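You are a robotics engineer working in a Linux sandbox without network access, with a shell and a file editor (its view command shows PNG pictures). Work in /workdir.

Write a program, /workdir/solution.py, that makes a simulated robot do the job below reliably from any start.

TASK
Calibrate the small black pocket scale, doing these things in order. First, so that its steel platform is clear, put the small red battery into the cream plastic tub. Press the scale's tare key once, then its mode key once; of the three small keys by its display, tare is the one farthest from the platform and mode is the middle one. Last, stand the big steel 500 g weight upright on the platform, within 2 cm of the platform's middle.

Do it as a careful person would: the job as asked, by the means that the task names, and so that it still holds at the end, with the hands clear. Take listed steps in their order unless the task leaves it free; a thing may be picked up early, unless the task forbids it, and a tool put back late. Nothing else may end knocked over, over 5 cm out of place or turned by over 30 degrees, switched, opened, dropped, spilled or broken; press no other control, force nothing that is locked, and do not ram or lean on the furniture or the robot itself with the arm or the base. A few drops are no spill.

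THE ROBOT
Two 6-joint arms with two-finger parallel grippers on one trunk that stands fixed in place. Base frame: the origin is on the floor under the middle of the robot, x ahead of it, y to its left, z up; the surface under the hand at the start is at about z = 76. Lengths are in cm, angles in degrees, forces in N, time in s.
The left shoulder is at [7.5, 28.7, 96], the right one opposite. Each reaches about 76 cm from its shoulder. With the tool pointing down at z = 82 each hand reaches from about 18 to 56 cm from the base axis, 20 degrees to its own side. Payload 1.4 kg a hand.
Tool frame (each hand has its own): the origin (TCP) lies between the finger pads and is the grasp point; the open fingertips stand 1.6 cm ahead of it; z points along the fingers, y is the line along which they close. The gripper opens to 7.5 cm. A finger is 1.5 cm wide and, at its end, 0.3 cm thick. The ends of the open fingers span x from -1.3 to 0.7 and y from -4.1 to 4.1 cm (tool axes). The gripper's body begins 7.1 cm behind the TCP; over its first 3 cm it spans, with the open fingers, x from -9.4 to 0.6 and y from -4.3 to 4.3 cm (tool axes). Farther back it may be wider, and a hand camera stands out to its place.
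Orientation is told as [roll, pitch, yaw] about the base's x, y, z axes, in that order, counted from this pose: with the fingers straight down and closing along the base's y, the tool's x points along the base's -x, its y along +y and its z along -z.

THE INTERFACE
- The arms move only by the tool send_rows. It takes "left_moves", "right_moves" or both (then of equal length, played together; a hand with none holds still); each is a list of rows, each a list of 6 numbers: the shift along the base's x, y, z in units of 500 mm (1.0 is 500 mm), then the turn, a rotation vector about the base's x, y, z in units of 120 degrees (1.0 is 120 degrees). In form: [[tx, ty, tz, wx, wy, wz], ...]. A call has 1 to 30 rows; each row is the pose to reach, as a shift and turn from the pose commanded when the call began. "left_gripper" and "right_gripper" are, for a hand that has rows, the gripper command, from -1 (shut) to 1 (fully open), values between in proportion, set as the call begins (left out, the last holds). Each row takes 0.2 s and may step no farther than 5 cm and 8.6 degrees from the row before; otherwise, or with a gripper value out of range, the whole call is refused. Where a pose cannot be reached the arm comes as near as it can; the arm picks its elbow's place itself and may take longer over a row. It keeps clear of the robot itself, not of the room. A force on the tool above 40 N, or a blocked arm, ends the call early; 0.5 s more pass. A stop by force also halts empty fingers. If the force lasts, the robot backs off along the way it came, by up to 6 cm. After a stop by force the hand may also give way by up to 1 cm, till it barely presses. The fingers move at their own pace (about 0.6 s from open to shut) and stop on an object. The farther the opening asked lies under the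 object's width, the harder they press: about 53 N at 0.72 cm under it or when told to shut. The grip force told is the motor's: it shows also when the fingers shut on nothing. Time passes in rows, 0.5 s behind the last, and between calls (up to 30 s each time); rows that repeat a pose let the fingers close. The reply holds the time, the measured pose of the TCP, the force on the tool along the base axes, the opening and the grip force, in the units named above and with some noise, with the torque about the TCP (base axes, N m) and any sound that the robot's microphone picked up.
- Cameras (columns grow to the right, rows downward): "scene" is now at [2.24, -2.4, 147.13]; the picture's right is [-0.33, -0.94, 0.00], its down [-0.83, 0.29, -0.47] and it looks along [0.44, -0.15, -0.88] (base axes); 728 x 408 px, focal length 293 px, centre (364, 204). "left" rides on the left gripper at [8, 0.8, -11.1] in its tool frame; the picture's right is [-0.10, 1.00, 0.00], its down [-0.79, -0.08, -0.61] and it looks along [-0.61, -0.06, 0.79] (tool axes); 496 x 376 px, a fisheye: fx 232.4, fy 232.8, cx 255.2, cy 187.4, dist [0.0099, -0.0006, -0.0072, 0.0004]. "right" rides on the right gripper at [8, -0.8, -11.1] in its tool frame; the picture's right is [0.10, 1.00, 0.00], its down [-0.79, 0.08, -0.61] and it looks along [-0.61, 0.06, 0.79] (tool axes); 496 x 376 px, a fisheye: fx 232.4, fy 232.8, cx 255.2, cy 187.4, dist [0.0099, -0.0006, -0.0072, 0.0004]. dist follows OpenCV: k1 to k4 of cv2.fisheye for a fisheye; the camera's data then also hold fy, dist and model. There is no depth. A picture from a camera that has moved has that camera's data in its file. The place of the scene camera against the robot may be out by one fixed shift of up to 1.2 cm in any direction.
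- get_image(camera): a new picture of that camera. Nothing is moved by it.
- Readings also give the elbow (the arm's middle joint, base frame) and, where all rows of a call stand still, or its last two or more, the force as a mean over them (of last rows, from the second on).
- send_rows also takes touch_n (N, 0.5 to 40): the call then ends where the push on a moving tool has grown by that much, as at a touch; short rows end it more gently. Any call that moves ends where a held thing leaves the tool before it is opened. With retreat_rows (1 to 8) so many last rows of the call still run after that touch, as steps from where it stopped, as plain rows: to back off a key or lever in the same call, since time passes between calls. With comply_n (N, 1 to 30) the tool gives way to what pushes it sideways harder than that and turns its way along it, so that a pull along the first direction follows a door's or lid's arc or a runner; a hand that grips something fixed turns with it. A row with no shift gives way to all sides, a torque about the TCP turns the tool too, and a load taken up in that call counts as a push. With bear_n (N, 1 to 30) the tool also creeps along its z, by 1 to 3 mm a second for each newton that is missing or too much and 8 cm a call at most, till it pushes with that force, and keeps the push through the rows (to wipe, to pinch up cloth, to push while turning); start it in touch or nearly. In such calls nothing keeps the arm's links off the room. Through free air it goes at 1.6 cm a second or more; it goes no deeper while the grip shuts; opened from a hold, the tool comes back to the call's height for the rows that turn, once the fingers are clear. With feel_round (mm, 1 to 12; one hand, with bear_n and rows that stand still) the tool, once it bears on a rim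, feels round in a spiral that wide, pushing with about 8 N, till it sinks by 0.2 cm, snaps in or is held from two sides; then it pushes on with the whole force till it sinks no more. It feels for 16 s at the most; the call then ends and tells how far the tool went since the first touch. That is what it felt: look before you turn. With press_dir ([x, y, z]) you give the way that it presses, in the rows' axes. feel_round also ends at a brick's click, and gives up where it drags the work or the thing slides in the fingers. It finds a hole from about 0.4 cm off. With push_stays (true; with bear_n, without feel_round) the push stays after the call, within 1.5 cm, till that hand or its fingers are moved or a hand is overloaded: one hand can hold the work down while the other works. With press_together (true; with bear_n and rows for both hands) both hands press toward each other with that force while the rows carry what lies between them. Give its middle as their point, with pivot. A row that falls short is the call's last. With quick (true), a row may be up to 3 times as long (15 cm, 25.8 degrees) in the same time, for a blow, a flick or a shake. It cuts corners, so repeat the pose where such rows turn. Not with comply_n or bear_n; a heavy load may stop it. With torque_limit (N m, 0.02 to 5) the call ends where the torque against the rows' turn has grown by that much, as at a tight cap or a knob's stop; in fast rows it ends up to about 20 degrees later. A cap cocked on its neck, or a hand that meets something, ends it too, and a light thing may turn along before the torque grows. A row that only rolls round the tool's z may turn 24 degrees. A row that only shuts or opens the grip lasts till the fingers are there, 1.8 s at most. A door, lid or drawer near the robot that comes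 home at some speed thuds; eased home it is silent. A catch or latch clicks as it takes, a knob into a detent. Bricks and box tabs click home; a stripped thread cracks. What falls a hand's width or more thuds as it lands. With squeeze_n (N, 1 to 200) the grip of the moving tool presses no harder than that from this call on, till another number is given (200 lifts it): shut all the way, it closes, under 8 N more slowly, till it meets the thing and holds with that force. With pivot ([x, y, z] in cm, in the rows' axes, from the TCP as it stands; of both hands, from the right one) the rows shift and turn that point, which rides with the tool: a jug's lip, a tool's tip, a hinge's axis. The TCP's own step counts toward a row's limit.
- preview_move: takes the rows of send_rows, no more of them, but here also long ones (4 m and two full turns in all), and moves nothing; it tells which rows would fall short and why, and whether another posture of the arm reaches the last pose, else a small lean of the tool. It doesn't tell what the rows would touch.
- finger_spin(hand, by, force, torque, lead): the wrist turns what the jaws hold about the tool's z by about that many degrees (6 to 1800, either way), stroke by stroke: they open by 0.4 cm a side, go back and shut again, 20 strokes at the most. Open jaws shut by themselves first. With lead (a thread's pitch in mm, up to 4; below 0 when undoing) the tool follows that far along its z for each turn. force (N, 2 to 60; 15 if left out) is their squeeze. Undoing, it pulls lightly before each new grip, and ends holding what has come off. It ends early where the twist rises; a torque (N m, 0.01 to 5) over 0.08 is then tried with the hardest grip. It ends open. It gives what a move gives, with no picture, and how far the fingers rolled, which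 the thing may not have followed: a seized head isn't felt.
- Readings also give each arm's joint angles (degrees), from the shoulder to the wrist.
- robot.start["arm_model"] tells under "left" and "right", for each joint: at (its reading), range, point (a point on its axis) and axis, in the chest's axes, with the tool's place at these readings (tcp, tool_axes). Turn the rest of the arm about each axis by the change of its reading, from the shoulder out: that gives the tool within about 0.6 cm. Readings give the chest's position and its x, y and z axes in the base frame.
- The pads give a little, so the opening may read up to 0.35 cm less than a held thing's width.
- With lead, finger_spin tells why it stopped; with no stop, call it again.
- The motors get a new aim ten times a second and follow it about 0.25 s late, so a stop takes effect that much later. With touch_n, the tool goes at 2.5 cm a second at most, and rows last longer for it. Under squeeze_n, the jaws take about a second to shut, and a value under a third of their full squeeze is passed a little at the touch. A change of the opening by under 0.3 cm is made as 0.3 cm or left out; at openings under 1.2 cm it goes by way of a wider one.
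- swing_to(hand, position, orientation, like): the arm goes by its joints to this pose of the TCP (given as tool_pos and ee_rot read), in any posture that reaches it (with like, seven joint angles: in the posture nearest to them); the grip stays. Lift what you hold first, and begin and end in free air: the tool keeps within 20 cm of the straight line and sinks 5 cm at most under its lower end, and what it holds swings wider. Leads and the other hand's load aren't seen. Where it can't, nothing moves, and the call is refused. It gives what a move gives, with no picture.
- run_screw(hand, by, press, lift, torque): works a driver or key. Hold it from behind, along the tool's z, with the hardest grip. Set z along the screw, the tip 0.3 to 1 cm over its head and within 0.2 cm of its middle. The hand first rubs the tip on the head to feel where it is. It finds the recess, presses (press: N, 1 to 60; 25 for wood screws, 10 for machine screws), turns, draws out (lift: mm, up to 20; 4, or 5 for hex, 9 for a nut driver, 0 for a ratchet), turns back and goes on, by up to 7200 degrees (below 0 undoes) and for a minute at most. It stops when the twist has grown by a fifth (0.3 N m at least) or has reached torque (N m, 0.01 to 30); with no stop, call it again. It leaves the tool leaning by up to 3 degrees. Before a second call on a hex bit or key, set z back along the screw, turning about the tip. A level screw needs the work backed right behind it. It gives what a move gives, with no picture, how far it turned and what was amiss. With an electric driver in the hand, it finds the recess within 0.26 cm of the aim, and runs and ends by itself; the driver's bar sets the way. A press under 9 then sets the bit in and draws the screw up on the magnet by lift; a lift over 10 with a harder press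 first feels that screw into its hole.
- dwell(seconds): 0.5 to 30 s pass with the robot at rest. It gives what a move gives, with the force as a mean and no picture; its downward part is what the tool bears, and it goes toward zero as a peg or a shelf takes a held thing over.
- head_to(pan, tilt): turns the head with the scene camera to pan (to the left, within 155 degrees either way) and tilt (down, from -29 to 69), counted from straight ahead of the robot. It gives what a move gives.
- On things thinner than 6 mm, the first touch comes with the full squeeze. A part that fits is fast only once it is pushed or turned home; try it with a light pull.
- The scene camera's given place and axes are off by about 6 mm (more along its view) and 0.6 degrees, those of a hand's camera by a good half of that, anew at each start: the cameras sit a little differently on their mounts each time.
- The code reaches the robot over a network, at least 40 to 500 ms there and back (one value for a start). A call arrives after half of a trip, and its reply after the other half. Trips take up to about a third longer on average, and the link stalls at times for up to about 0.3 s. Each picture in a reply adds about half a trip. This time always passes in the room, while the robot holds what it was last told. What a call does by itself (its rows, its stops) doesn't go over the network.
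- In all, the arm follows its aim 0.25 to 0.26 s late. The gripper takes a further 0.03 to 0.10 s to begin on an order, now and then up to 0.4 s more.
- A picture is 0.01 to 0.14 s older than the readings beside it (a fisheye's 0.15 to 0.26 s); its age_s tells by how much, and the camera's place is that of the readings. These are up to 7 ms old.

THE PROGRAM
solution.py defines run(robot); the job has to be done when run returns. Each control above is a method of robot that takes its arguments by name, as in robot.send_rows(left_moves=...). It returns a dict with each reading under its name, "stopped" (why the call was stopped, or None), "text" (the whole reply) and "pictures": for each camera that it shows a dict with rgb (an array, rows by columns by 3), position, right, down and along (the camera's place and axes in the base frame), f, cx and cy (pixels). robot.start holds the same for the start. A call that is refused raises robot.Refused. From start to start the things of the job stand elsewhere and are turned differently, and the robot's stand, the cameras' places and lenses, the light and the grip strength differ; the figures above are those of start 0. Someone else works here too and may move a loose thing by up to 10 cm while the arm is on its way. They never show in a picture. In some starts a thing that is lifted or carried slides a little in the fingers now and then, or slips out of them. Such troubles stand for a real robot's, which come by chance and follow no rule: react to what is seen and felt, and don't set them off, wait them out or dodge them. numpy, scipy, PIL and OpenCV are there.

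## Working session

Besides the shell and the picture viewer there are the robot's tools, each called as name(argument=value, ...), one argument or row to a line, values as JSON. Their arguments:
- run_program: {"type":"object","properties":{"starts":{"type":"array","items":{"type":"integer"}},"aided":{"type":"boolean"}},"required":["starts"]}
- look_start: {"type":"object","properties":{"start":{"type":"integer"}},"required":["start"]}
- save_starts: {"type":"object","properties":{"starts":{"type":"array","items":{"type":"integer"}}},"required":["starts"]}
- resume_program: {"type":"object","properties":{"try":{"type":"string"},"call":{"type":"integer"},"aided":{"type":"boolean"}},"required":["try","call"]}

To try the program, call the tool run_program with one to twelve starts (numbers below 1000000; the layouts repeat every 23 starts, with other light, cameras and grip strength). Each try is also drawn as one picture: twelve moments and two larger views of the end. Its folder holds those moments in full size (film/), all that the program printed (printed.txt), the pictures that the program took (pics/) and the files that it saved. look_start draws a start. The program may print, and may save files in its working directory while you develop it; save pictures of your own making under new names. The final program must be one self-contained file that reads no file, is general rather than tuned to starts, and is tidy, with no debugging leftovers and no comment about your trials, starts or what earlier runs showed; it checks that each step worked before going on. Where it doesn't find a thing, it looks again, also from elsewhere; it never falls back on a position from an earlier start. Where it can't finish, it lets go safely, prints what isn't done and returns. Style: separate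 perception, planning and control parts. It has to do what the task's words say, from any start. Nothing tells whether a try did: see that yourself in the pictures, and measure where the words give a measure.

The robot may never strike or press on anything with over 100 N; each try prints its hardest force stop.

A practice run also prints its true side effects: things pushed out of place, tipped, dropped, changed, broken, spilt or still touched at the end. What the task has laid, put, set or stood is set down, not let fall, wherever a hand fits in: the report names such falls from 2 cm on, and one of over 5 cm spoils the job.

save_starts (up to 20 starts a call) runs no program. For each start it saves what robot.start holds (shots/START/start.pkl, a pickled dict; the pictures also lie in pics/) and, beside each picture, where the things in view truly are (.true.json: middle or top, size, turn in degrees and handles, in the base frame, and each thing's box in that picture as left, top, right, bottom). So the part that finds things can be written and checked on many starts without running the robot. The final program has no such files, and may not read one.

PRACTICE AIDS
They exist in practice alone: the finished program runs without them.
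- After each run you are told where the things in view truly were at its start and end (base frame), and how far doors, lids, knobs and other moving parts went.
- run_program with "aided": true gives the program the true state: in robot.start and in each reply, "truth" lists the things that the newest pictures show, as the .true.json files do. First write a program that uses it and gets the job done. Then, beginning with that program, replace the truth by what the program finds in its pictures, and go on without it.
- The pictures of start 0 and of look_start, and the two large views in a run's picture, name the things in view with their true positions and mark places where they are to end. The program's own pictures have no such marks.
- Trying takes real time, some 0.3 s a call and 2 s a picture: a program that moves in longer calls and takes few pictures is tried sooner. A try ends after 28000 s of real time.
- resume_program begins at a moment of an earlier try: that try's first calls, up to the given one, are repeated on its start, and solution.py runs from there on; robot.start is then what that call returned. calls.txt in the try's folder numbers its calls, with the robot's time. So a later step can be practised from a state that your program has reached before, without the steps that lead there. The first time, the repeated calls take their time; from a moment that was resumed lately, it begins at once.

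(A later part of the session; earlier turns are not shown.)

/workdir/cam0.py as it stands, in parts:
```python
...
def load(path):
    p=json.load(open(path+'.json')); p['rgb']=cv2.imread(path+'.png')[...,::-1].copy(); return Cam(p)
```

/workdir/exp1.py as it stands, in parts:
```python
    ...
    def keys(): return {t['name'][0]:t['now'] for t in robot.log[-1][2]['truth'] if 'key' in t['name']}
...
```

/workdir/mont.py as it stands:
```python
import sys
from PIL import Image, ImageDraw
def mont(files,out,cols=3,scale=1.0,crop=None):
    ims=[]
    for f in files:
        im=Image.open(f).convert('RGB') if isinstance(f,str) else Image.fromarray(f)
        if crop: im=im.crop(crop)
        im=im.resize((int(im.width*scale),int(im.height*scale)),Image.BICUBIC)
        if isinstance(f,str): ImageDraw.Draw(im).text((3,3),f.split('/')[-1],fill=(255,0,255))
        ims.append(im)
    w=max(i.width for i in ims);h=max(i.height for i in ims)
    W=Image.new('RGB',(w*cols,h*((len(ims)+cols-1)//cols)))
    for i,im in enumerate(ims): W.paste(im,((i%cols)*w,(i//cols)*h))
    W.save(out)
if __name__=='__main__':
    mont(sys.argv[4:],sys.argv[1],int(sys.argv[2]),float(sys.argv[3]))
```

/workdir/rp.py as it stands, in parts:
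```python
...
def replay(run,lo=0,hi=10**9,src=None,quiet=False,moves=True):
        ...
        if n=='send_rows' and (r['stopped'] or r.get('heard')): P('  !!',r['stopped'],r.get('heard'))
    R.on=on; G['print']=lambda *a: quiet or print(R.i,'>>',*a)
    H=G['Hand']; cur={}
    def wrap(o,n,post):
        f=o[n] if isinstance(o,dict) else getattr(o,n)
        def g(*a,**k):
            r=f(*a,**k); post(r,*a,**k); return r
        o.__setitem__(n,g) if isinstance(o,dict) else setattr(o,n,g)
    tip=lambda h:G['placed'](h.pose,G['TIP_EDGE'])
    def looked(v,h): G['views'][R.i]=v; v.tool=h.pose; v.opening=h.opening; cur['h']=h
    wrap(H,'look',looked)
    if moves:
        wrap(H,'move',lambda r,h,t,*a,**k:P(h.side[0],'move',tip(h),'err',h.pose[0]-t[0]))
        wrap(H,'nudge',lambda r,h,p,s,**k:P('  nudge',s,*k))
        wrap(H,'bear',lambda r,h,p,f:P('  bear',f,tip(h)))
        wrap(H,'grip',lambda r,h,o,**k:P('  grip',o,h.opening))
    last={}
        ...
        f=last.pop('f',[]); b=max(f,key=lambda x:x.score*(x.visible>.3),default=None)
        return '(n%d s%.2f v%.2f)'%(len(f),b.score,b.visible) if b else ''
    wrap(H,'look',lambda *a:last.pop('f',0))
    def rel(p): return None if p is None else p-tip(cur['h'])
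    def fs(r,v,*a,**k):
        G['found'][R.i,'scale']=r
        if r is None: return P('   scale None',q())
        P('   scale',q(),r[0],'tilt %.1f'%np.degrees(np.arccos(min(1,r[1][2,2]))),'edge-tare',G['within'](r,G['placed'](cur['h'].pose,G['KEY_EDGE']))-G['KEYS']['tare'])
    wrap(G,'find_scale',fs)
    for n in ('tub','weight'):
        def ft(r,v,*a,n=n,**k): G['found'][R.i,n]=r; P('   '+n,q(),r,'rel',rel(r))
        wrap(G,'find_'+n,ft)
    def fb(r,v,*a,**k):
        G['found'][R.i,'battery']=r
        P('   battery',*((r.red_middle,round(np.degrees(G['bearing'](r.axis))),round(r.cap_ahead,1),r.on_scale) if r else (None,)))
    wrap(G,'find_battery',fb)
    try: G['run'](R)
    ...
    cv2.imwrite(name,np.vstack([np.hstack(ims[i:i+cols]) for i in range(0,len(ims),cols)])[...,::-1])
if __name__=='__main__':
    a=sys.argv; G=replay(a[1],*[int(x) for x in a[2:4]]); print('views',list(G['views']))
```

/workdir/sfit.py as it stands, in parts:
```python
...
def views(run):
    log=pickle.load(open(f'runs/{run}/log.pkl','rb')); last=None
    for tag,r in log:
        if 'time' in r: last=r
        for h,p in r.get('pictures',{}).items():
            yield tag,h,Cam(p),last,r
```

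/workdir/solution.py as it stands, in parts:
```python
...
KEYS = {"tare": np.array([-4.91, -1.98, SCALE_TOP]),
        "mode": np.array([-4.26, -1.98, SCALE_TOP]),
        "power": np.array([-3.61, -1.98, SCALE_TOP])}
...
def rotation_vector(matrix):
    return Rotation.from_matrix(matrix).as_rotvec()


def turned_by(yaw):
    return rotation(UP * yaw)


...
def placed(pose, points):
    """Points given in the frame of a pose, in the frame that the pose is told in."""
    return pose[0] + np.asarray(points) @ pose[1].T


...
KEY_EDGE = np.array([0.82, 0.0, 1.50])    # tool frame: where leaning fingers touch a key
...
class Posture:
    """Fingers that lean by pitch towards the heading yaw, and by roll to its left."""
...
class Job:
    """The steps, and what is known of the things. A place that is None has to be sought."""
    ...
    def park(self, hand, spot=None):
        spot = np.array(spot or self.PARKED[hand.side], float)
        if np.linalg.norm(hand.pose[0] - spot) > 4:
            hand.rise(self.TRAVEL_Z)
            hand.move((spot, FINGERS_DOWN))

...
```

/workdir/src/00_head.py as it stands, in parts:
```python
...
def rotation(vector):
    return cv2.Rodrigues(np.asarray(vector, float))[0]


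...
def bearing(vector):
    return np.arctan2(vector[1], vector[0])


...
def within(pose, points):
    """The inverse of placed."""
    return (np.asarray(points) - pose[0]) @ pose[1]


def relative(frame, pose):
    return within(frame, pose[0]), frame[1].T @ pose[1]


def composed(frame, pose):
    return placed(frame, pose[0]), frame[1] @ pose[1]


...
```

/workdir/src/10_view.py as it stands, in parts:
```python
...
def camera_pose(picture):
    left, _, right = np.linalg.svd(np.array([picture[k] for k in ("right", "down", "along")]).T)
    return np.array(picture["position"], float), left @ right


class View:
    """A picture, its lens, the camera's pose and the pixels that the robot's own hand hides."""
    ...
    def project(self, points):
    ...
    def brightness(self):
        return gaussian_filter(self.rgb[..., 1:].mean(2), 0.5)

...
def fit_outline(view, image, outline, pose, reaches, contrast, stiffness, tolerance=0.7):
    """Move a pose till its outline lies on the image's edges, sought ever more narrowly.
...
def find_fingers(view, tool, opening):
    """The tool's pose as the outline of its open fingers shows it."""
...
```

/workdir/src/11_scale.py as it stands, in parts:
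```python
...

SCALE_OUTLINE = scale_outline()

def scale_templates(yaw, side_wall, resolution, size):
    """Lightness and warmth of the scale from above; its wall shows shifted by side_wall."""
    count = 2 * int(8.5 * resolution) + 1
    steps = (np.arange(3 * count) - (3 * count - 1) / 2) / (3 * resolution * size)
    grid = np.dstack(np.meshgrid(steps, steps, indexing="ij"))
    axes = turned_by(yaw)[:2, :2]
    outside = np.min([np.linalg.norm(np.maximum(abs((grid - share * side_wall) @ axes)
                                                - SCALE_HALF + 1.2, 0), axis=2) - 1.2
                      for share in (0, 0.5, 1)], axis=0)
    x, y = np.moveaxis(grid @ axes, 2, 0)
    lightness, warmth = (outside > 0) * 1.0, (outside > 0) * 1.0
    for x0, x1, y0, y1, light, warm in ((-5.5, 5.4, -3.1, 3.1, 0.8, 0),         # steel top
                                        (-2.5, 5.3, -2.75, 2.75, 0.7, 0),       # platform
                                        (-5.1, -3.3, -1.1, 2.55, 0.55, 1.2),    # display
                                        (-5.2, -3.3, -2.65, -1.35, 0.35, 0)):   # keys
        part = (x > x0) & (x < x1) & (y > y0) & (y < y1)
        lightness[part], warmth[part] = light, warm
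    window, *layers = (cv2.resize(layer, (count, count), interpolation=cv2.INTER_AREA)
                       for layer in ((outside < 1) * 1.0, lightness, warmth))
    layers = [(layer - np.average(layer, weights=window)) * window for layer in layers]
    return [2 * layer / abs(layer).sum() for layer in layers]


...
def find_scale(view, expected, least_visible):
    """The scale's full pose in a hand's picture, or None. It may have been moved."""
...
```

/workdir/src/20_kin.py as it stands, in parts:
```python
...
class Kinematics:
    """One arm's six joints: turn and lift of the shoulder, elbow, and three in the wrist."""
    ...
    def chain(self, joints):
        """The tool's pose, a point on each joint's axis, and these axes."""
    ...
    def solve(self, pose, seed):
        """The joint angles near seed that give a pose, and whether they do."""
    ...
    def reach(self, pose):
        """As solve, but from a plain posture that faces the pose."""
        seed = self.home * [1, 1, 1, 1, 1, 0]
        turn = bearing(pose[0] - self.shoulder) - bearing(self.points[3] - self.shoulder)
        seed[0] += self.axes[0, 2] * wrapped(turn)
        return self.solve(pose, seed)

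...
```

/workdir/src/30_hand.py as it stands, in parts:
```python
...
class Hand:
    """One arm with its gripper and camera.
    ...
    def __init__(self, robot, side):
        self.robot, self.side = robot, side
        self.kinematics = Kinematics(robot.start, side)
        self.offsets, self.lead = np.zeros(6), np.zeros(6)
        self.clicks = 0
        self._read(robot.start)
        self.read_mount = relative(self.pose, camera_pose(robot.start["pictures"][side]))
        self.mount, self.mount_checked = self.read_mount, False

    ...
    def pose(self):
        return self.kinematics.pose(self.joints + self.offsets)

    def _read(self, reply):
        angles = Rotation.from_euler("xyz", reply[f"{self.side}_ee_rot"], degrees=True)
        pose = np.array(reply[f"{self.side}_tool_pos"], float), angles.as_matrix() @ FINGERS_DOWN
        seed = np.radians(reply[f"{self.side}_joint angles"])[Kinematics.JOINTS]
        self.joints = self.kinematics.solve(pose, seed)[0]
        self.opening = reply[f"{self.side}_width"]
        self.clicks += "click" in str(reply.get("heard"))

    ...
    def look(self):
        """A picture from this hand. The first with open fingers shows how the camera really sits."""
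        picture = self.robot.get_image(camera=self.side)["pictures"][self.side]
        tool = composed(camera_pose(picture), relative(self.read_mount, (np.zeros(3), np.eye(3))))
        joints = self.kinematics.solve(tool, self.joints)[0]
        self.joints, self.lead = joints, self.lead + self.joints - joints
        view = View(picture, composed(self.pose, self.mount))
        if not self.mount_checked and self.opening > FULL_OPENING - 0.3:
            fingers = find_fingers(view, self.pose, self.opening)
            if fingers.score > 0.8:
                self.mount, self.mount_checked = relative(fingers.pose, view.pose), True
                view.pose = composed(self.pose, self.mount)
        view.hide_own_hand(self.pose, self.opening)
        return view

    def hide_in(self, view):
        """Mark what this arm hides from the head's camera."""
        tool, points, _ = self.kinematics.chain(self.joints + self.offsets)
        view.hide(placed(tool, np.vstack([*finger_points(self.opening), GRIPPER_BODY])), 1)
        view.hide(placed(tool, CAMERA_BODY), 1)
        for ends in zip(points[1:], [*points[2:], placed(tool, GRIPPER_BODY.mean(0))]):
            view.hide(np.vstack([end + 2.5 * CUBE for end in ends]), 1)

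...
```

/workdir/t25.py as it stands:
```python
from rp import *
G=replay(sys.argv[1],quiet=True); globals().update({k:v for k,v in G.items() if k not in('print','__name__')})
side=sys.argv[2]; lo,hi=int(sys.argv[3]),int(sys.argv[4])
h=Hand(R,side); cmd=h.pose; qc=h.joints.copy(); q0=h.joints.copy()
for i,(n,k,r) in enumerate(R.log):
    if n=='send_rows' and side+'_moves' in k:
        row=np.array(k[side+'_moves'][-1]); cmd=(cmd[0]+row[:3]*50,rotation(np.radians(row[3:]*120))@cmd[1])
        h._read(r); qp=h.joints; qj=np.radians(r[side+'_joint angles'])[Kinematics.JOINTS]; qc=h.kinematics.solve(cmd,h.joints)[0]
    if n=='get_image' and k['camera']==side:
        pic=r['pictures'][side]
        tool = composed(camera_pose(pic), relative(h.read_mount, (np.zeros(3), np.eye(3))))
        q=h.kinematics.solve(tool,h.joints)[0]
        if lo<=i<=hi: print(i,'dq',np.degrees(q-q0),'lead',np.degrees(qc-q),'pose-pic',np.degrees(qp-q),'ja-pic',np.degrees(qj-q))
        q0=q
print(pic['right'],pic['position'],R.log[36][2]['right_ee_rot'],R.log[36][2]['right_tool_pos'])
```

```bash
cd /workdir; cat > zs.py <<'E'
from rp import *
def crop(G,i,centre,half,k,marks=()):
    v=G['views'][i]; c=np.round(v.project(centre)); o=c-half; M=np.array([[k,0,-o[0]*k+(k-1)/2],[0,k,-o[1]*k+(k-1)/2]],float)
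    im=cv2.warpAffine(v.rgb,M,(2*half*k,2*half*k),flags=cv2.INTER_CUBIC)
    for pts,col in marks:
        for a in np.reshape(v.project(pts),(-1,2)): cv2.circle(im,tuple(np.round((a-o+.5)*k-.5).astype(int)),1,col,-1)
    cv2.putText(im,str(i),(5,18),0,.6,(255,255,0),2); return im
def scaleview(G,i,half=70,k=4,at='mid'):
    v=G['views'][i]; p=G['find_scale'](v,(G['found'][i,'scale'][0]*[1,1,0]+[0,0,76],G['turned_by'](G['bearing'](G['found'][i,'scale'][1][:,0]))),.3)
    pl=G['placed']; f=np.vstack([x[:15] for x in G['finger_points'](v.opening)])
    return crop(G,i,pl(p,[0,0,2]) if at=='mid' else pl(v.tool,G['TIP_EDGE']),half,k,[(pl(p,G['SCALE_OUTLINE'].points),(255,0,0)),(pl(v.tool,f),(0,255,0))])
def save(ims,cols=3):
    while len(ims)%cols: ims.append(ims[0]*0)
    cv2.imwrite('v/a.png',np.vstack([np.hstack(ims[i:i+cols]) for i in range(0,len(ims),cols)])[...,::-1])
E
python -c "
from zs import *
G=replay('012_start6',quiet=True); a=[scaleview(G,12,80,3),scaleview(G,22,80,3,'tip')]
G=replay('012_start4',quiet=True); a+=[scaleview(G,85,30,8,'tip')]
save(a)"
```

```text
(no output)
```

View /workdir/v/a.png

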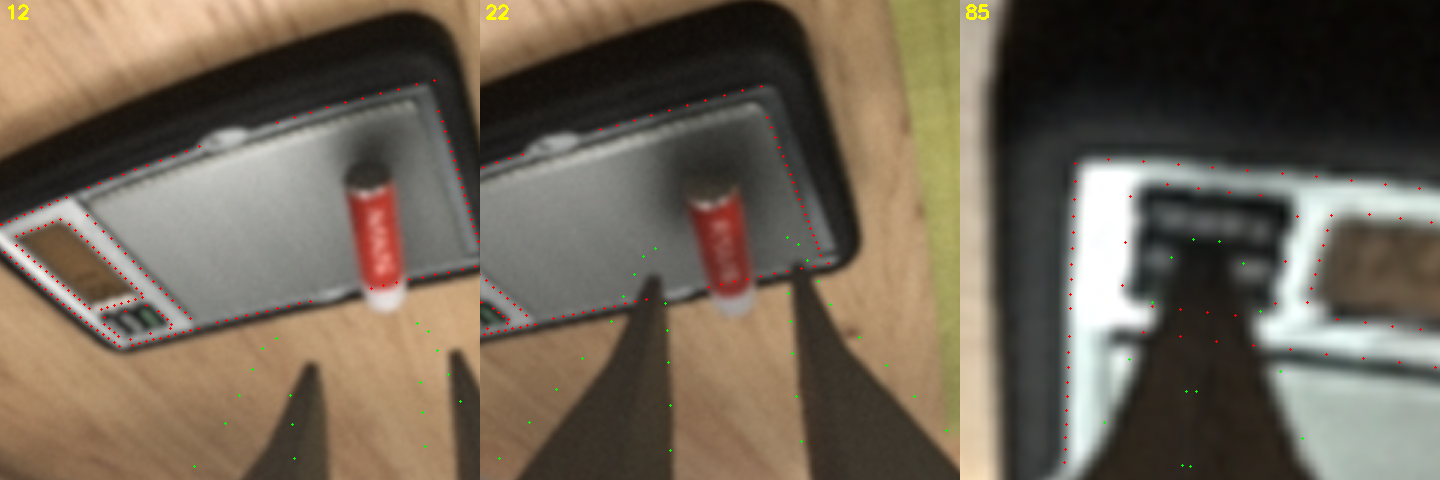

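```bash
cd /workdir; cat > t26.py <<'E'
from zs import *
for run in sys.argv[1:]:
    G=replay(run,quiet=True); globals().update({k:v for k,v in G.items() if k not in('print','__name__')})
    H={s:Hand(R,s) for s in ('left','right')}; out={s:[] for s in H}
    for i,(n,k,r) in enumerate(R.log):
        for s,h in H.items():
            if 'time' in r: h._read(r)
            if s in r.get('pictures',{}):
                v=View(r['pictures'][s],composed(h.pose,h.read_mount)); f=find_fingers(v,h.pose,h.opening)
                d=within(h.pose,f.pose[0]); out[s].append('%d:o%.1f s%.2f %.2f,%.2f,%.2f'%(i,h.opening,f.score,*d))
    for s in H: print(run,s,' | '.join(out[s][:7]))
E
python t26.py 012_start6 012_start4 012_start3 012_start5
```

```text
<function run at 0x7f714961d120> left 0:o7.5 s0.87 -0.21,0.14,-0.70 | 7:o7.5 s0.80 -0.21,0.13,-0.72 | 10:o2.6 s0.90 -0.12,0.13,-0.76 | 12:o2.6 s0.93 -0.14,0.13,-0.76 | 14:o2.6 s0.93 -0.14,0.13,-0.74 | 16:o2.6 s0.87 -0.15,0.13,-0.74 | 18:o2.6 s0.97 -0.13,0.14,-0.77
<function run at 0x7f714961d120> right 0:o7.5 s0.90 -0.01,-0.15,-0.17
<function run at 0x7f71473d4fe0> left 0:o7.5 s0.60 0.44,-0.54,0.09
<function run at 0x7f71473d4fe0> right 0:o7.5 s1.00 0.15,-0.27,-0.18 | 6:o7.5 s1.00 0.15,-0.26,-0.19 | 9:o2.6 s1.00 0.19,-0.27,-0.23 | 11:o2.6 s0.90 0.20,-0.27,-0.23 | 13:o2.6 s0.90 0.23,-0.28,-0.31 | 15:o2.6 s0.87 0.24,-0.28,-0.33 | 19:o0.9 s0.80 0.47,-0.29,-0.63
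<function run at 0x7f7146fe4400> left 0:o7.5 s0.93 -0.05,-0.36,0.40 | 7:o7.5 s1.00 -0.04,-0.36,0.41 | 10:o2.6 s0.90 0.13,-0.33,0.15 | 12:o2.6 s0.87 0.13,-0.33,0.14 | 14:o2.6 s0.83 0.16,-0.32,0.12 | 16:o2.6 s0.67 0.09,-0.35,0.18 | 20:o0.9 s0.83 0.33,-0.30,-0.12
<function run at 0x7f7146fe4400> right 0:o7.5 s0.83 0.04,0.24,-0.25 | 33:o7.5 s0.97 0.03,0.24,-0.24 | 35:o0.0 s0.53 -0.36,0.29,0.23 | 37:o0.0 s0.50 -0.29,0.28,0.11 | 39:o0.0 s0.53 -0.34,0.29,0.19 | 40:o0.0 s0.53 -0.33,0.29,0.17 | 42:o0.0 s0.50 -0.24,0.28,0.06
<function run at 0x7f7146be7a60> left 0:o7.5 s0.90 -0.11,-0.35,0.42 | 7:o7.5 s1.00 -0.10,-0.35,0.39 | 10:o2.6 s0.97 -0.02,-0.33,0.30 | 12:o2.6 s0.87 -0.00,-0.33,0.27 | 14:o2.6 s0.83 0.03,-0.32,0.22 | 16:o2.6 s0.80 0.03,-0.32,0.22 | 20:o0.9 s0.77 0.25,-0.29,-0.11
<function run at 0x7f7146be7a60> right 0:o7.5 s0.87 -0.44,0.35,0.17 | 106:o7.5 s0.87 -0.44,0.35,0.21 | 108:o6.6 s0.83 -0.42,0.35,0.14 | 110:o6.6 s0.90 -0.41,0.35,0.12 | 112:o6.6 s0.87 -0.43,0.35,0.16 | 114:o6.6 s0.87 -0.43,0.35,0.16 | 116:o6.6 s0.87 -0.43,0.35,0.15
```

```bash
cd /workdir; python -c "
from rp import *
log=pickle.load(open('runs/012_start4/log.pkl','rb'))
for i in (64,66,70,88,90): print(i,[l for l in log[i][2]['text'].split('\n') if not l.startswith(('left','chest','head','truth'))][:9],np.array(log[i][1]['right_moves'][-1])*[50,50,50,120,120,120])
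" | cut -c1-700; python t25.py 012_start4 right 35 92 | cut -c1-95
```

```text
64 ['time: 92.8', 'right_tool_pos: [29.41, -25.11, 80.0]', 'right_ee_rot: [-6.2, -30.6, -36.7]', 'right_ft_force: [0.8, 1.2, 1.4]', 'right_moment: [0.01, 0.05, -0.03]', 'right_width: 0.0', 'right_grip_force: 42.0', 'right_joint angles: [23.7, 4.9, 0.0, 146.2, 18.5, 119.6, 59.3]', 'right_elbow: [9.91, -28.3, 122.29]'] [-0.3   0.04 -0.12  0.43  0.78  0.11]
66 ['time: 94.5', 'right_tool_pos: [29.39, -25.09, 79.98]', 'right_ee_rot: [-6.2, -30.5, -36.7]', 'right_ft_force: [1.2, 0.6, 2.5]', 'right_moment: [-0.03, 0.04, -0.02]', 'right_width: 0.0', 'right_grip_force: 42.2', 'right_joint angles: [23.6, 4.9, 0.0, 146.2, 18.5, 119.5, 59.3]', 'right_elbow: [9.91, -28.3, 122.29]'] [-0.36 -0.06 -0.23 -0.    0.78  0.03]
70 ['time: 97.6', 'right_tool_pos: [29.38, -25.11, 79.97]', 'right_ee_rot: [-6.1, -30.4, -36.8]', 'right_ft_force: [1.2, 1.6, 1.7]', 'right_moment: [-0.05, 0.0, -0.02]', 'right_width: 0.0', 'right_grip_force: 42.8', 'right_joint angles: [23.5, 4.9, 0.0, 146.3, 18.5, 119.4, 59.3]', 'right_elbow: [9.91, -28.3, 122.29]'] [-0.36 -0.06 -0.22 -0.01  0.78  0.03]
88 ['time: 111.1', 'right_tool_pos: [29.37, -25.12, 79.96]', 'right_ee_rot: [-6.1, -30.4, -36.9]', 'right_ft_force: [0.0, 1.0, 2.3]', 'right_moment: [-0.03, 0.02, 0.0]', 'right_width: 0.0', 'right_grip_force: 42.6', 'right_joint angles: [23.5, 4.9, 0.0, 146.3, 18.5, 119.3, 59.3]', 'right_elbow: [9.91, -28.3, 122.29]'] [-0.38 -0.07 -0.17 -0.01  0.78 -0.01]
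90 ['time: 114.3', 'right_tool_pos: [32.4, -24.7, 81.69]', 'right_ee_rot: [-1.8, -35.5, -39.1]', 'right_ft_force: [0.4, 0.7, -2.4]', 'right_moment: [0.01, 0.03, 0.02]', 'right_width: 0.0', 'right_grip_force: 42.7', 'right_joint angles: [23.4, 3.7, 0.0, 143.9, 15.9, 121.9, 58.3]', 'right_elbow: [9.4, -28.5, 122.29]'] [ 4.41  0.79  2.42  0.12 -9.32 -0.15]
36 dq [ 1.06  2.91  2.16 -5.24  0.26  0.91] lead [0.33 0.69 0.12 0.03 0.34 0.63] pose-pic [-0.0
37 dq [0. 0. 0. 0. 0. 0.] lead [0.33 0.69 0.12 0.03 0.34 0.63] pose-pic [-0.09 -0.05  0.07  0.1
39 dq [-0.03  0.59 -0.08 -2.38  0.12  0.06] lead [ 0.2   0.11 -0.32 -0.07  0.23  0.25] pose-pic
41 dq [ 0.17  0.81 -0.14  0.09  0.02  0.07] lead [-0.01  0.63 -0.24 -0.13  0.21  0.24] pose-pic
43 dq [ 0.22  1.05 -0.17  0.26 -0.    0.14] lead [-0.05  0.53 -0.21 -0.38  0.21  0.13] pose-pic
45 dq [-0.29  0.55 -0.1  -0.33  0.08 -0.21] lead [-0.1   0.43 -0.28 -0.05  0.13 -0.1 ] pose-pic
47 dq [-0.49  0.11 -0.07  0.65  0.18 -0.7 ] lead [ 0.14  0.31 -0.31  0.38  0.51  0.37] pose-pic
49 dq [ 0.17 -2.38 -0.12  0.26  0.22  0.09] lead [ 0.19 -0.21 -0.27  0.05  0.29  0.45] pose-pic
51 dq [ 0.26  0.01 -0.34 -0.08 -0.89 -0.17] lead [ 0.09 -0.23 -0.05  0.04 -0.2   0.18] pose-pic
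53 dq [ 0.41 -0.11  0.2   0.1   0.37  0.12] lead [-0.06 -0.1   0.17  0.45  0.03 -0.1 ] pose-pic
55 dq [-0.07  2.29  0.38  0.4  -0.08  0.07] lead [-0.17  0.71 -0.03 -0.06  0.12 -0.06] pose-pic
57 dq [-0.23 -1.94 -0.29 -0.22  0.07 -0.24] lead [-0.   -0.49 -0.22  0.05  0.03  0.26] pose-pic
59 dq [-0.06  2.12 -0.14 -0.07 -0.05 -0.09] lead [-0.17  0.3  -0.38  0.17  0.09  0.11] pose-pic
61 dq [-0.27  0.28 -0.48 -0.17  0.   -0.12] lead [ 0.05  0.31 -0.04  0.27  0.09  0.14] pose-pic
63 dq [-0.12  0.4   0.16 -0.03  0.02 -0.13] lead [-0.11  0.49  0.14  0.3   0.07  0.15] pose-pic
65 dq [-0.13  0.19  0.36 -0.02 -0.25 -0.01] lead [-0.1   0.31 -0.06  0.64 -0.41  0.03] pose-pic
67 dq [-0.05  0.02 -0.01 -0.04 -0.14 -0.04] lead [-0.05  0.59  0.24  0.81 -0.58  0.08] pose-pic
69 dq [-0.1   0.01  0.02 -0.04 -0.1   0.  ] lead [ 0.05  0.89  0.5   0.98 -0.79  0.1 ] pose-pic
71 dq [-0.    0.   -0.    0.   -0.01  0.  ] lead [ 0.05  1.19  0.79  1.11 -1.09  0.11] pose-pic
73 dq [-0. -0.  0. -0. -0.  0.] lead [ 0.05  1.49  1.07  1.25 -1.38  0.12] pose-pic [0.01 0.03 
75 dq [-0.03 -0.01  0.01 -0.02 -0.01 -0.03] lead [ 0.07  1.81  1.35  1.4  -1.68  0.17] pose-pic
77 dq [-0. -0.  0. -0. -0.  0.] lead [ 0.08  2.11  1.64  1.53 -1.97  0.18] pose-pic [ 0.02  0.0
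79 dq [ 0.04 -0.01  0.01  0.05  0.02  0.07] lead [ 0.03  2.43  1.91  1.61 -2.29  0.13] pose-pic
81 dq [-0.    0.    0.   -0.   -0.01  0.  ] lead [ 0.03  2.73  2.2   1.74 -2.59  0.14] pose-pic
83 dq [-0.  0.  0. -0. -0. -0.] lead [ 0.03  3.03  2.49  1.88 -2.89  0.16] pose-pic [-0.01  0.0
85 dq [-0. -0.  0.  0. -0.  0.] lead [ 0.03  3.34  2.77  2.01 -3.19  0.17] pose-pic [-0.01  0.1
87 dq [-0.  0. -0.  0. -0.  0.] lead [ 0.03  3.64  3.06  2.14 -3.48  0.18] pose-pic [-0.    0.0
89 dq [-0. -0.  0. -0. -0.  0.] lead [ 0.03  3.94  3.34  2.27 -3.78  0.19] pose-pic [ 0.    0.0Traceback (most recent call last):
  File "/workdir/t25.py", line 15, in <module>
    print(pic['right'],pic['position'],R.log[36][2]['right_ee_rot'],R.log[36][2]['right_tool_pos'])
                                       ~~~~~~~~~~~~^^^^^^^^^^^^^^^^
KeyError: 'right_ee_rot'
```

```bash
cd /workdir; python -c "
from rp import *
log=pickle.load(open('runs/012_start4/log.pkl','rb'))
print(list(log[70][2].keys()))
seen=set()
for d in sorted(glob.glob('runs/01[12]*')):
  log=pickle.load(open(d+'/log.pkl','rb'))
  for i,(n,k,r) in enumerate(log):
    if n!='send_rows': continue
    for l in r['text'].split('\n'):
        if not l.startswith(('left_','right_','chest','head pan','truth','time','heard')): print(d[5:],i,l[:230])
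" | head -30
```

```text
['stopped', 'text', 'time', 'left_tool_pos', 'left_ee_rot', 'left_ft_force', 'left_moment', 'left_width', 'left_grip_force', 'left_joint angles', 'left_elbow', 'right_tool_pos', 'right_ee_rot', 'right_ft_force', 'right_moment', 'right_width', 'right_grip_force', 'right_joint angles', 'right_elbow', 'right hand out of reach, approached as far as the arm can', "right joints allow a turn about the tool's z of", 'chest position', 'chest axes', 'head pan, tilt', 'truth', 'pictures']
011_start1 1 left joints allow a turn about the tool's z of: [120.0, -130.0]
011_start1 2 right joints allow a turn about the tool's z of: [130.0, -120.0]
011_start1 5 left joints allow a turn about the tool's z of: [120.0, -130.0]
011_start1 6 left joints allow a turn about the tool's z of: [180.0, -60.0]
011_start1 8 left joints allow a turn about the tool's z of: [180.0, -60.0]
011_start1 9 left joints allow a turn about the tool's z of: [180.0, -60.0]
011_start1 11 left joints allow a turn about the tool's z of: [180.0, -60.0]
011_start1 13 left joints allow a turn about the tool's z of: [180.0, -60.0]
011_start1 15 left joints allow a turn about the tool's z of: [180.0, -60.0]
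011_start1 17 left joints allow a turn about the tool's z of: [180.0, -60.0]
011_start1 18 left joints allow a turn about the tool's z of: [180.0, -60.0]
011_start1 19 left joints allow a turn about the tool's z of: [120.0, -120.0]
011_start1 21 left joints allow a turn about the tool's z of: [120.0, -120.0]
011_start1 23 left joints allow a turn about the tool's z of: [120.0, -120.0]
011_start1 25 left joints allow a turn about the tool's z of: [120.0, -120.0]
011_start1 26 left joints allow a turn about the tool's z of: [120.0, -120.0]
011_start1 27 left joints allow a turn about the tool's z of: [120.0, -120.0]
011_start1 28 left joints allow a turn about the tool's z of: [120.0, -120.0]
011_start1 30 left joints allow a turn about the tool's z of: [120.0, -130.0]
011_start1 31 right joints allow a turn about the tool's z of: [130.0, -120.0]
011_start1 32 right joints allow a turn about the tool's z of: [70.0, -170.0]
011_start1 34 right joints allow a turn about the tool's z of: [70.0, -170.0]
011_start1 36 right joints allow a turn about the tool's z of: [70.0, -170.0]
011_start1 38 right joints allow a turn about the tool's z of: [70.0, -170.0]
011_start1 41 right joints allow a turn about the tool's z of: [70.0, -170.0]
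011_start1 43 right joints allow a turn about the tool's z of: [70.0, -170.0]
011_start1 45 right joints allow a turn about the tool's z of: [70.0, -170.0]
011_start1 47 right joints allow a turn about the tool's z of: [70.0, -170.0]
011_start1 49 right joints allow a turn about the tool's z of: [70.0, -170.0]Traceback (most recent call last):
  File "<string>", line 11, in <module>
    if not l.startswith(('left_','right_','chest','head pan','truth','time','heard')): print(d[5:],i,l[:230])
                                                                                       ~~~~~^^^^^^^^^^^^^^^^^
BrokenPipeError: [Errno 32] Broken pipe
```

```bash
cd /workdir; python -c "
from rp import *
for d in sorted(glob.glob('runs/01[12]*')):
  log=pickle.load(open(d+'/log.pkl','rb')); seen={}
  for i,(n,k,r) in enumerate(log):
    if n!='send_rows': continue
    for l in r['text'].split('\n'):
        if not l.startswith(('left_','right_','chest','head pan','truth','time','heard')) and 'allow a turn' not in l: seen.setdefault(l[:60],[l[:260]]).append(i)
  print(d[5:],list(seen.values())[:4])
" | cut -c1-900
```

```text
011_start1 []
012_start0 []
012_start2 []
012_start3 []
012_start4 [["right hand out of reach, approached as far as the arm can: row 3 (row 3: the arm would meet the robot's body; short by 0.3 cm and 0.0 degrees)", 68, 70, 72, 74, 76, 78, 80, 82, 84, 86, 88]]
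012_start5 []
012_start6 []
```

```bash
cd /workdir
cat > exp2.py <<'E'
def run(robot):
    np.set_printoptions(precision=1,suppress=True,linewidth=200)
    job=Job(robot); L,R=job.hands; job.park(L); job.park(R)
    scale=(np.array([34.3,-27.2,76.]),turned_by(np.radians(-45)))
    first=True
    for turn in (0,12,24,45,90):
      out=[]
      for pitch in (20,30):
        p=Posture(np.radians(-45+turn),np.radians(pitch),0,0); res=''
        for back in (0,2,4,6,8,10):
            pose=p.pose(placed(scale,KEYS['tare'])+back*np.array([-.85,-.15,-.45]),KEY_EDGE); s=R.pose
            row=np.r_[(pose[0]-s[0])/50,np.degrees(rotation_vector(pose[1]@s[1].T))/120].tolist()
            r=robot.preview_move(right_moves=[row]); t=r['text']
            if first or back==10 and turn==0 and pitch==30: print({k:v for k,v in r.items()}); first=False
            res+='B' if 'body' in t else 'x' if 'short' in t else '.'
        out.append(res)
      print(turn,out)
E
cat src/*.py exp2.py > solution.py
```

```text
(no output)
```

run_program(
  starts=[4],
  aided=true,
)

```text
start 4: the program ran to its end; ended at 14 s after 61 calls; force stops 0; side effects: none; picture: runs/013_start4/film.png
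truly, at the start (base frame, cm): battery middle [31.9, -25.9, 78.6], turned -61.0 degrees; spent battery tub middle [42.1, -9.3, 79.0], turned -25.0 degrees; calibration weight middle [24.0, -44.0, 79.3], turned 144.0 degrees; pocket scale platform top [35.3, -28.2, 78.1], turned -135.0 degrees; pocket scale middle [34.3, -27.2, 77.1], turned -135.0 degrees; tester slider middle [18.2, -58.8, 77.7], slid to 0.0 (shut 0.0, open 2.0); woven mat middle [50.2, -46.0, 76.1], its own corners [[54.8, -18.0, 76.1], [22.3, -50.6, 76.1], [45.6, -73.9, 76.1], [78.1, -41.4, 76.1]], 100% lying open; battery tester middle [17.4, -62.6, 77.0], turned -135.0 degrees
truly, at the end (base frame, cm): battery middle [31.9, -25.9, 78.6], turned -61.0 degrees; spent battery tub middle [42.1, -9.3, 79.0], turned -25.0 degrees; calibration weight middle [24.0, -44.0, 79.3], turned 144.0 degrees; pocket scale platform top [35.3, -28.2, 78.1], turned -135.0 degrees; pocket scale middle [34.3, -27.2, 77.1], turned -135.0 degrees; tester slider middle [18.2, -58.8, 77.7], slid to 0.0 (shut 0.0, open 2.0); woven mat middle [50.2, -46.0, 76.1], its own corners [[54.8, -18.0, 76.1], [22.3, -50.6, 76.1], [45.6, -73.9, 76.1], [78.1, -41.4, 76.1]], 100% lying open; battery tester middle [17.4, -62.6, 77.0], turned -135.0 degrees
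truly, parts that move: tester slider slides from 0 (shut) to 20 (open) mm: 0 at the start, 0 to 0 on the way, 0 at the end
ocket scale', 'centre': [34.3, -27.2, 77.1], 'size': [7.7, 12.7, 2.1], 'yaw': -135.0, 'tilt': 0, 'foot_top_z': [76.0, 78.1]}, {'name': 'tester slider', 'centre': [18.2, -58.8, 77.7], 'handles': [[-45.8, -47.1, 154.3]], 'moves': 'slides', 'axis': [-0.71, -0.71, 0.0], 'now': 0.0, 'shut_open': [0.0, 2.0]}, {'name': 'woven mat', 'centre': [50.2, -46.0, 76.1], 'corners': [[45.6, -73.9, 76.1], [78.1, -41.4, 76.1], [54.8, -18.0, 76.1], [22.3, -50.6, 76.1]], 'top_z': 76.1, 'own_corners': [[54.8, -18.0, 76.1], [22.3, -50.6, 76.1], [45.6, -73.9, 76.1], [78.1, -41.4, 76.1]], 'lies_open': 1.0}, {'name': 'battery tester', 'centre': [17.4, -62.6, 77.0], 'size': [9.6, 6.6, 2.0], 'yaw': -135.0, 'tilt': 0, 'foot_top_z': [76.0, 78.0]}], 'pictures': {}}
{'stopped': None, 'text': "right hand would fall short: row 1 (row 1: the arm would meet the robot's body; short by 6.1 cm and 13.0 degrees; no clear posture reaches the last pose from here)", 'right hand would fall short': "row 1 (row 1: the arm would meet the robot's body; short by 6.1 cm and 13.0 degrees; no clear posture reaches the last pose from here)", 'truth': [{'name': 'battery', 'centre': [31.9, -25.9, 78.6], 'size': [4.4, 1.0, 1.0], 'yaw': -61.0, 'tilt': 3, 'foot_top_z': [78.0, 79.3]}, {'name': 'spent battery tub', 'centre': [42.1, -9.3, 79.0], 'size': [7.2, 7.0, 6.0], 'yaw': -25.0, 'tilt': 0, 'foot_top_z': [76.0, 82.0]}, {'name': 'calibration weight', 'centre': [24.0, -44.0, 79.3], 'size': [3.8, 3.8, 6.6], 'yaw': 144.0, 'tilt': 0, 'foot_top_z': [76.0, 82.6]}, {'name': 'pocket scale platform', 'top': [35.3, -28.2, 78.1], 'size': [5.5, 7.8], 'yaw': -135.0}, {'name': 'pocket scale', 'centre': [34.3, -27.2, 77.1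], 'size': [7.7, 12.7, 2.1], 'yaw': -135.0, 'tilt': 0, 'foot_top_z': [76.0, 78.1]}, {'name': 'tester slider', 'centre': [18.2, -58.8, 77.7], 'handles': [[-45.8, -47.1, 154.3]], 'moves': 'slides', 'axis': [-0.71, -0.71, 0.0], 'now': 0.0, 'shut_open': [0.0, 2.0]}, {'name': 'woven mat', 'centre': [50.2, -46.0, 76.1], 'corners': [[45.6, -73.9, 76.1], [78.1, -41.4, 76.1], [54.8, -18.0, 76.1], [22.3, -50.6, 76.1]], 'top_z': 76.1, 'own_corners': [[54.8, -18.0, 76.1], [22.3, -50.6, 76.1], [45.6, -73.9, 76.1], [78.1, -41.4, 76.1]], 'lies_open': 1.0}, {'name': 'battery tester', 'centre': [17.4, -62.6, 77.0], 'size': [9.6, 6.6, 2.0], 'yaw': -135.0, 'tilt': 0, 'foot_top_z': [76.0, 78.0]}], 'pictures': {}}
0 ['..BBBB', '.BBBBB']
12 ['..BBBB', 'BBBBBB']
24 ['..BBBB', 'BBBBBB']
45 ['.BBBBB', 'BBBBBB']
90 ['...BBB', '..BBBB']
```

```bash
cd /workdir; cat > t27.py <<'E'
exec(open('dev.py').read())
S=pickle.load(open('shots/4/start.pkl','rb')); K=Kinematics(S,'right')
scale=(np.array([34.3,-27.2,76.]),turned_by(np.radians(-45)))
first={(0,20):2,(0,30):1,(12,20):2,(12,30):0,(24,20):2,(24,30):0,(45,20):1,(45,30):0,(90,20):3,(90,30):2}
for (turn,pitch),n in first.items():
    p=Posture(np.radians(-45+turn),np.radians(pitch),0,0); o=[]
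    for back in (2*n-2,2*n):
        pose=p.pose(placed(scale,KEYS['tare'])+back*np.array([-.85,-.15,-.45]),KEY_EDGE); q,ok=K.reach(pose); pts=K.chain(q)[1]
        cam=placed(pose,[8.5,0,-11.8])
        o+=[np.round(np.degrees(q[1:5])),'cam',np.round(cam),'w %.1f'%np.linalg.norm(pts[4]-pts[1]),'|']
    print(turn,pitch,*o)
for turn in (-24,-12):
  for pitch in (24,30):
    p=Posture(np.radians(-45+turn),np.radians(pitch),0,0); pose=p.pose(placed(scale,KEYS['tare']),KEY_EDGE); q,ok=K.reach(pose);print(turn,pitch,np.round(np.degrees(q[1:5])))
E
python t27.py
```

```text
0 20 [  4. 149.  17. 107.] cam [ 19. -17.  87.] w 23.4 | [  2. 154.  14. 107.] cam [ 18. -17.  86.] w 21.7 |
0 30 [  3. 149.  15. 117.] cam [ 20. -16.  86.] w 23.7 | [  2. 153.  13. 118.] cam [ 18. -16.  85.] w 21.9 |
12 20 [  2. 151.  13. 105.] cam [ 18. -19.  87.] w 23.2 | [  1. 155.  10. 105.] cam [ 16. -19.  86.] w 21.4 |
12 30 [  1. 148.  11. 113.] cam [ 20. -18.  87.] w 24.5 | [ -0. 153.   8. 114.] cam [ 18. -18.  86.] w 22.7 |
24 20 [  2. 152.  10. 101.] cam [ 17. -21.  87.] w 22.9 | [  0. 157.   6. 101.] cam [ 15. -22.  86.] w 21.2 |
24 30 [ -1. 151.   5. 108.] cam [ 19. -20.  87.] w 23.7 | [ -2. 156.   3. 109.] cam [ 17. -20.  86.] w 22.0 |
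45 20 [  2. 149.  10.  94.] cam [ 18. -25.  88.] w 24.5 | [  1. 153.   6.  94.] cam [ 16. -25.  87.] w 22.7 |
45 30 [ -3. 154.  -1.  97.] cam [ 18. -25.  87.] w 22.9 | [ -5. 159.  -3.  97.] cam [ 16. -25.  86.] w 21.1 |
90 20 [  0. 157.   6.  79.] cam [ 18. -34.  86.] w 21.2 | [ -1. 161.   3.  79.] cam [ 16. -34.  85.] w 19.5 |
90 30 [ -4. 160.  -0.  71.] cam [ 18. -35.  85.] w 20.2 | [ -5. 165.  -3.  71.] cam [ 17. -35.  84.] w 18.5 |
-24 24 [  8. 141.  30. 114.]
-24 30 [  9. 141.  31. 120.]
-12 24 [  6. 144.  24. 113.]
-12 30 [  6. 145.  23. 119.]
```

```bash
cd /workdir; cat > t28.py <<'E'
from rp import *
import rp
run,side,lo,hi=sys.argv[1],sys.argv[2],int(sys.argv[3]),int(sys.argv[4])
G=replay(run,quiet=True); G0=dict(G); R=G['R']; composed,relative,camera_pose,rotation=[G[k] for k in('composed','relative','camera_pose','rotation')]
h=G['Hand'](R,side); cmd=h.pose; qc=h.joints.copy(); q0=h.joints.copy(); qc0=qc
D=lambda x:' '.join('%5.2f'%a for a in np.degrees(x))
for i,(n,k,r) in enumerate(R.log):
    if n=='send_rows' and side+'_moves' in k:
        row=np.array(k[side+'_moves'][-1]); cmd=(cmd[0]+row[:3]*50,rotation(np.radians(row[3:]*120))@cmd[1])
        h._read(r); qp=h.joints; qj=np.radians(r[side+'_joint angles'])[[0,1,3,4,5,6]]; qc=h.kinematics.solve(cmd,h.joints)[0]
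    if n=='get_image' and k['camera']==side:
        tool = composed(camera_pose(r['pictures'][side]), relative(h.read_mount, (np.zeros(3), np.eye(3))))
        q=h.kinematics.solve(tool,h.joints)[0]
        if lo<=i<=hi: print(i,'dc',D(qc-qc0),'| dq',D(q-q0),'| pose-pic',D(qp-q))
        q0,qc0=q,qc
E
python t28.py 012_start4 right 37 65; for s in 0 2 3 5; do python rp.py 012_start$s | grep -c nudge; done
```

```text
37 dc  0.00  0.00  0.00  0.00  0.00  0.00 | dq  0.00  0.00  0.00  0.00  0.00  0.00 | pose-pic -0.09 -0.05  0.07  0.14  0.01  0.09
39 dc -0.16  0.01 -0.52 -2.48  0.01 -0.31 | dq -0.03  0.59 -0.08 -2.38  0.12  0.06 | pose-pic  0.03 -0.04  0.02  0.14  0.04  0.14
41 dc -0.03  1.33 -0.07  0.02 -0.00  0.06 | dq  0.17  0.81 -0.14  0.09  0.02  0.07 | pose-pic  0.05  0.05  0.01  0.10  0.08  0.19
43 dc  0.17  0.95 -0.14  0.01 -0.00  0.03 | dq  0.22  1.05 -0.17  0.26 -0.00  0.14 | pose-pic  0.09  0.12  0.02  0.02  0.09  0.22
45 dc -0.34  0.45 -0.17 -0.00 -0.00 -0.44 | dq -0.29  0.55 -0.10 -0.33  0.08 -0.21 | pose-pic  0.01 -0.04  0.10  0.07  0.08  0.16
47 dc -0.26 -0.01 -0.10  1.09  0.56 -0.23 | dq -0.49  0.11 -0.07  0.65  0.18 -0.70 | pose-pic  0.02 -0.05  0.14 -0.06  0.07  0.05
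49 dc  0.23 -2.90 -0.09 -0.07  0.00  0.17 | dq  0.17 -2.38 -0.12  0.26  0.22  0.09 | pose-pic  0.09  0.03 -0.02  0.19  0.09  0.22
51 dc  0.15 -0.00 -0.12 -0.09 -1.38 -0.44 | dq  0.26  0.01 -0.34 -0.08 -0.89 -0.17 | pose-pic -0.05 -0.00  0.02  0.08  0.03  0.05
53 dc  0.26  0.02  0.43  0.51  0.60 -0.16 | dq  0.41 -0.11  0.20  0.10  0.37  0.12 | pose-pic -0.08  0.03  0.01  0.04 -0.02  0.00
55 dc -0.17  3.10  0.18 -0.11  0.01  0.11 | dq -0.07  2.29  0.38  0.40 -0.08  0.07 | pose-pic -0.08  0.11  0.03 -0.05  0.00  0.02
57 dc -0.06 -3.14 -0.48 -0.12 -0.01  0.08 | dq -0.23 -1.94 -0.29 -0.22  0.07 -0.24 | pose-pic  0.09 -0.02  0.10  0.02  0.09  0.19
59 dc -0.22  2.92 -0.30  0.04  0.01 -0.24 | dq -0.06  2.12 -0.14 -0.07 -0.05 -0.09 | pose-pic  0.05  0.13 -0.05  0.09  0.09  0.18
61 dc -0.06  0.29 -0.13 -0.07 -0.00 -0.09 | dq -0.27  0.28 -0.48 -0.17  0.00 -0.12 | pose-pic  0.04 -0.04  0.11 -0.03  0.06  0.08
63 dc -0.28  0.58  0.34 -0.00  0.00 -0.12 | dq -0.12  0.40  0.16 -0.03  0.02 -0.13 | pose-pic  0.00 -0.01  0.02  0.11  0.05  0.10
65 dc -0.12  0.00  0.16  0.32 -0.73 -0.13 | dq -0.13  0.19  0.36 -0.02 -0.25 -0.01 | pose-pic -0.02  0.07 -0.02 -0.01 -0.02  0.07
32
20
27
26
```

```bash
cd /workdir; cat > t29.py <<'E'
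from zs import *
G=replay('012_start6',quiet=True); globals().update({k:v for k,v in G.items() if k not in('print','__name__')})
ims=[]
for i in (10,12,20):
    v=views[i]; img=v.brightness(); sols={}
    rng=np.random.default_rng(0); p0=(found[i,'scale'][0]*[1,1,0]+[0,0,76],turned_by(bearing(found[i,'scale'][1][:,0])))
    p0=find_scale(v,p0,.3)
    for k in range(14):
        g=(p0[0]+rng.normal(0,.25,3),rotation(rng.normal(0,.02,3))@p0[1])
        f=fit_outline(v,img,SCALE_OUTLINE,g,(0.7, 0.4, 0.25, 0.15, 0.12), 8, [0.02] * 3 + [10] * 3)
        d=relative(p0,f.pose); sols[tuple(np.round(np.r_[d[0]*3,np.degrees(rotation_vector(d[1]))]))]=(round(f.score,2),d[0],np.degrees(rotation_vector(d[1])))
    print(i,*sols.values(),sep='\n  ')
    ims.append(crop(G,i,placed(p0,[0,0,2]),50 if i<20 else 100,7 if i<20 else 3,[(placed(p0,SCALE_OUTLINE.points),(255,0,0))]))
save(ims[:2],2)
E
python t29.py
```

```text
10
  (np.float64(0.86), array([0.56, 0.61, 0.82]), array([ 3.21,  0.24, -0.21]))
  (np.float64(0.88), array([-0., -0., -0.]), array([-0.02,  0.01, -0.  ]))
12
  (np.float64(0.85), array([0., 0., 0.]), array([-0.01,  0.01, -0.01]))
20
  (np.float64(0.85), array([0.01, 0.01, 0.01]), array([ 0.  , -0.08,  0.08]))
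  (np.float64(0.71), array([0.07, 0.01, 0.12]), array([ 0.74, -1.31, -1.22]))
```

```bash
cd /workdir; python rp.py 012_start3 84 137 | cut -c1-105 | grep -v views; python rp.py 012_start3 16 30 | cut -c1-105 | grep -v views
```

```text
84   nudge [0.33 0.06 0.  ] by_shoulder
85    scale (n1 s0.98 v0.82) [48.46 -1.72 76.  ] tilt 0.3 edge-tare [0.86 0.22 0.71]
86   nudge [-0.11 -0.09 -0.35]
87    scale (n1 s0.96 v0.79) [48.51 -1.82 75.94] tilt 0.1 edge-tare [0.95 0.29 0.44]
88   nudge [-0.2  -0.15 -0.  ] by_shoulder
89    scale (n1 s0.98 v0.71) [48.54 -1.92 75.97] tilt 0.3 edge-tare [ 0.47 -0.09  0.23]
90   nudge [0.19 0.15 0.6 ]
91    scale (n1 s0.98 v0.75) [48.56 -1.69 76.15] tilt 0.3 edge-tare [ 0.53 -0.03  0.62]
92   nudge [0.31 0.17 0.  ] by_shoulder
93    scale (n1 s0.97 v0.87) [48.42 -1.72 75.96] tilt 0.2 edge-tare [1.3  0.46 1.16]
94   nudge [-0.37 -0.11 -0.  ] by_shoulder
95    scale (n1 s0.96 v0.82) [48.55 -1.92 75.97] tilt 0.2 edge-tare [0.62 0.2  0.98]
96   nudge [0.3  0.03 0.  ] by_shoulder
97    scale (n1 s0.95 v0.87) [48.55 -1.76 76.02] tilt 0.1 edge-tare [1.22 0.57 1.33]
98   nudge [-0.26 -0.19 -0.  ] by_shoulder
99    scale (n1 s0.97 v0.87) [48.56 -1.86 75.99] tilt 0.2 edge-tare [1.13 0.48 1.48]
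100   nudge [-0.21 -0.17 -0.74]
101    scale (n1 s0.96 v0.77) [48.5  -1.86 75.94] tilt 0.1 edge-tare [0.84 0.13 0.55]
102   nudge [-0.08 -0.07 -0.27]
103    scale (n1 s0.96 v0.69) [48.46 -1.87 76.03] tilt 0.2 edge-tare [ 0.52 -0.13  0.01]
104   !! None click
104   bear 2.0 [44.16 -3.42 78.03]
105   bear -2.0 [44.15 -3.38 78.11]
106   nudge [0.31 0.26 1.  ]
107 r move [44.58 -2.98 84.87] err [-0.17 -0.13 -0.13]
108   grip 7.5 7.48
109 r move [ 42.41 -26.8   88.16] err [-0.02  0.1   0.16]
110    weight (n2 s0.86 v1.00) [ 42.99 -26.8   75.55] rel [  0.53  -0.02 -12.6 ]
111   grip 6.6 6.58
112    weight (n1 s0.82 v1.00) [ 43.03 -26.81  75.4 ] rel [  0.65   0.02 -12.7 ]
113 r move [ 42.48 -26.92  85.8 ] err [ 0.01 -0.06 -0.2 ]
114    weight (n8 s0.64 v1.00) [ 43.08 -26.81  75.63] rel [  0.54   0.11 -10.16]
115 r move [ 42.5  -26.84  83.09] err [-0.03  0.02  0.05]
116    weight (n1 s0.89 v1.00) [ 43.36 -26.59  75.46] rel [ 0.79  0.23 -7.59]
117 r move [ 42.77 -26.68  77.02] err [-0.04 -0.04 -0.04]
118    weight (n1 s0.88 v0.55) [ 43.76 -26.43  75.67] rel [ 0.94  0.22 -1.32]
119   grip 0.0 3.75
120 r move [ 41.04 -26.75  77.79] err [-1.45 -0.11 -1.05]
121 r move [ 43.2  -26.46  81.  ] err [-0.01  0.02 -0.17]
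123 r move [48.98 -2.35 80.47] err [ 0.29 -0.49 -0.6 ]
124    scale (n2 s0.89 v0.82) [48.38 -1.1  76.28] tilt 1.2 edge-tare [5.36 0.71 2.08]
125 r move [48.65 -0.45 80.42] err [ 0.    0.12 -0.05]
126    scale (n1 s0.89 v0.82) [48.3  -0.59 76.02] tilt 0.3 edge-tare [4.95 2.12 2.36]
127 r move [48.51 -0.62 79.23] err [-0.04 -0.12 -0.34]
128 r move [48.57 -0.57 79.2 ] err [0.05 0.05 0.42]
129 r move [48.56 -0.59 79.17] err [-0.01 -0.02  0.42]
131   grip 6.6 6.55
133 r move [46.57  0.93 83.67] err [1.21 0.61 1.43]
135 r move [46.58  0.96 87.61] err [-0.03  0.04 -0.05]
137 r move [ 25.5  -32.04  99.67] err [ 0.02 -0.04  0.34]
137 >> The job is done.
16    scale (n1 s0.92 v0.83) [48.18  0.29 75.95] tilt 0.1 edge-tare [3.96 4.11 0.32]
16    battery [48.49  1.96 78.6 ] -17 -1.0 True
17   grip 0.0 0.92
18 l move [47.58  2.5  84.94] err [ 0.06 -0.02 -0.06]
19 l move [42.39  9.3  87.08] err [-0.05 -0.04  0.08]
20    tub (n2 s0.91 v1.00) [39.98 10.13 76.11] rel [ -2.38   0.86 -10.99]
21 l move [40.01  9.98 85.76] err [ 0.03 -0.15  0.05]
22    tub (n1 s0.87 v1.00) [39.91 10.11 76.12] rel [-0.08  0.15 -9.64]
23 l move [39.77 10.34 83.19] err [-0.13  0.23 -0.32]
24    tub (n1 s0.80 v0.80) [39.95 10.22 76.08] rel [ 0.18 -0.11 -7.11]
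25 l move [39.98 10.23 77.85] err [0.02 0.01 0.17]
26   grip 1.9 1.93
27 l move [40.02 10.15 83.81] err [ 0.06 -0.07  0.12]
28 l move [40.09 10.43 93.85] err [0.13 0.21 0.17]
29    tub (n1 s0.97 v1.00) [39.9  10.4  76.11] rel [ -0.18  -0.   -17.77]
30 l move [25.41 31.88 99.25] err [-0.05 -0.12 -0.09]
137 >> The job is done.
```

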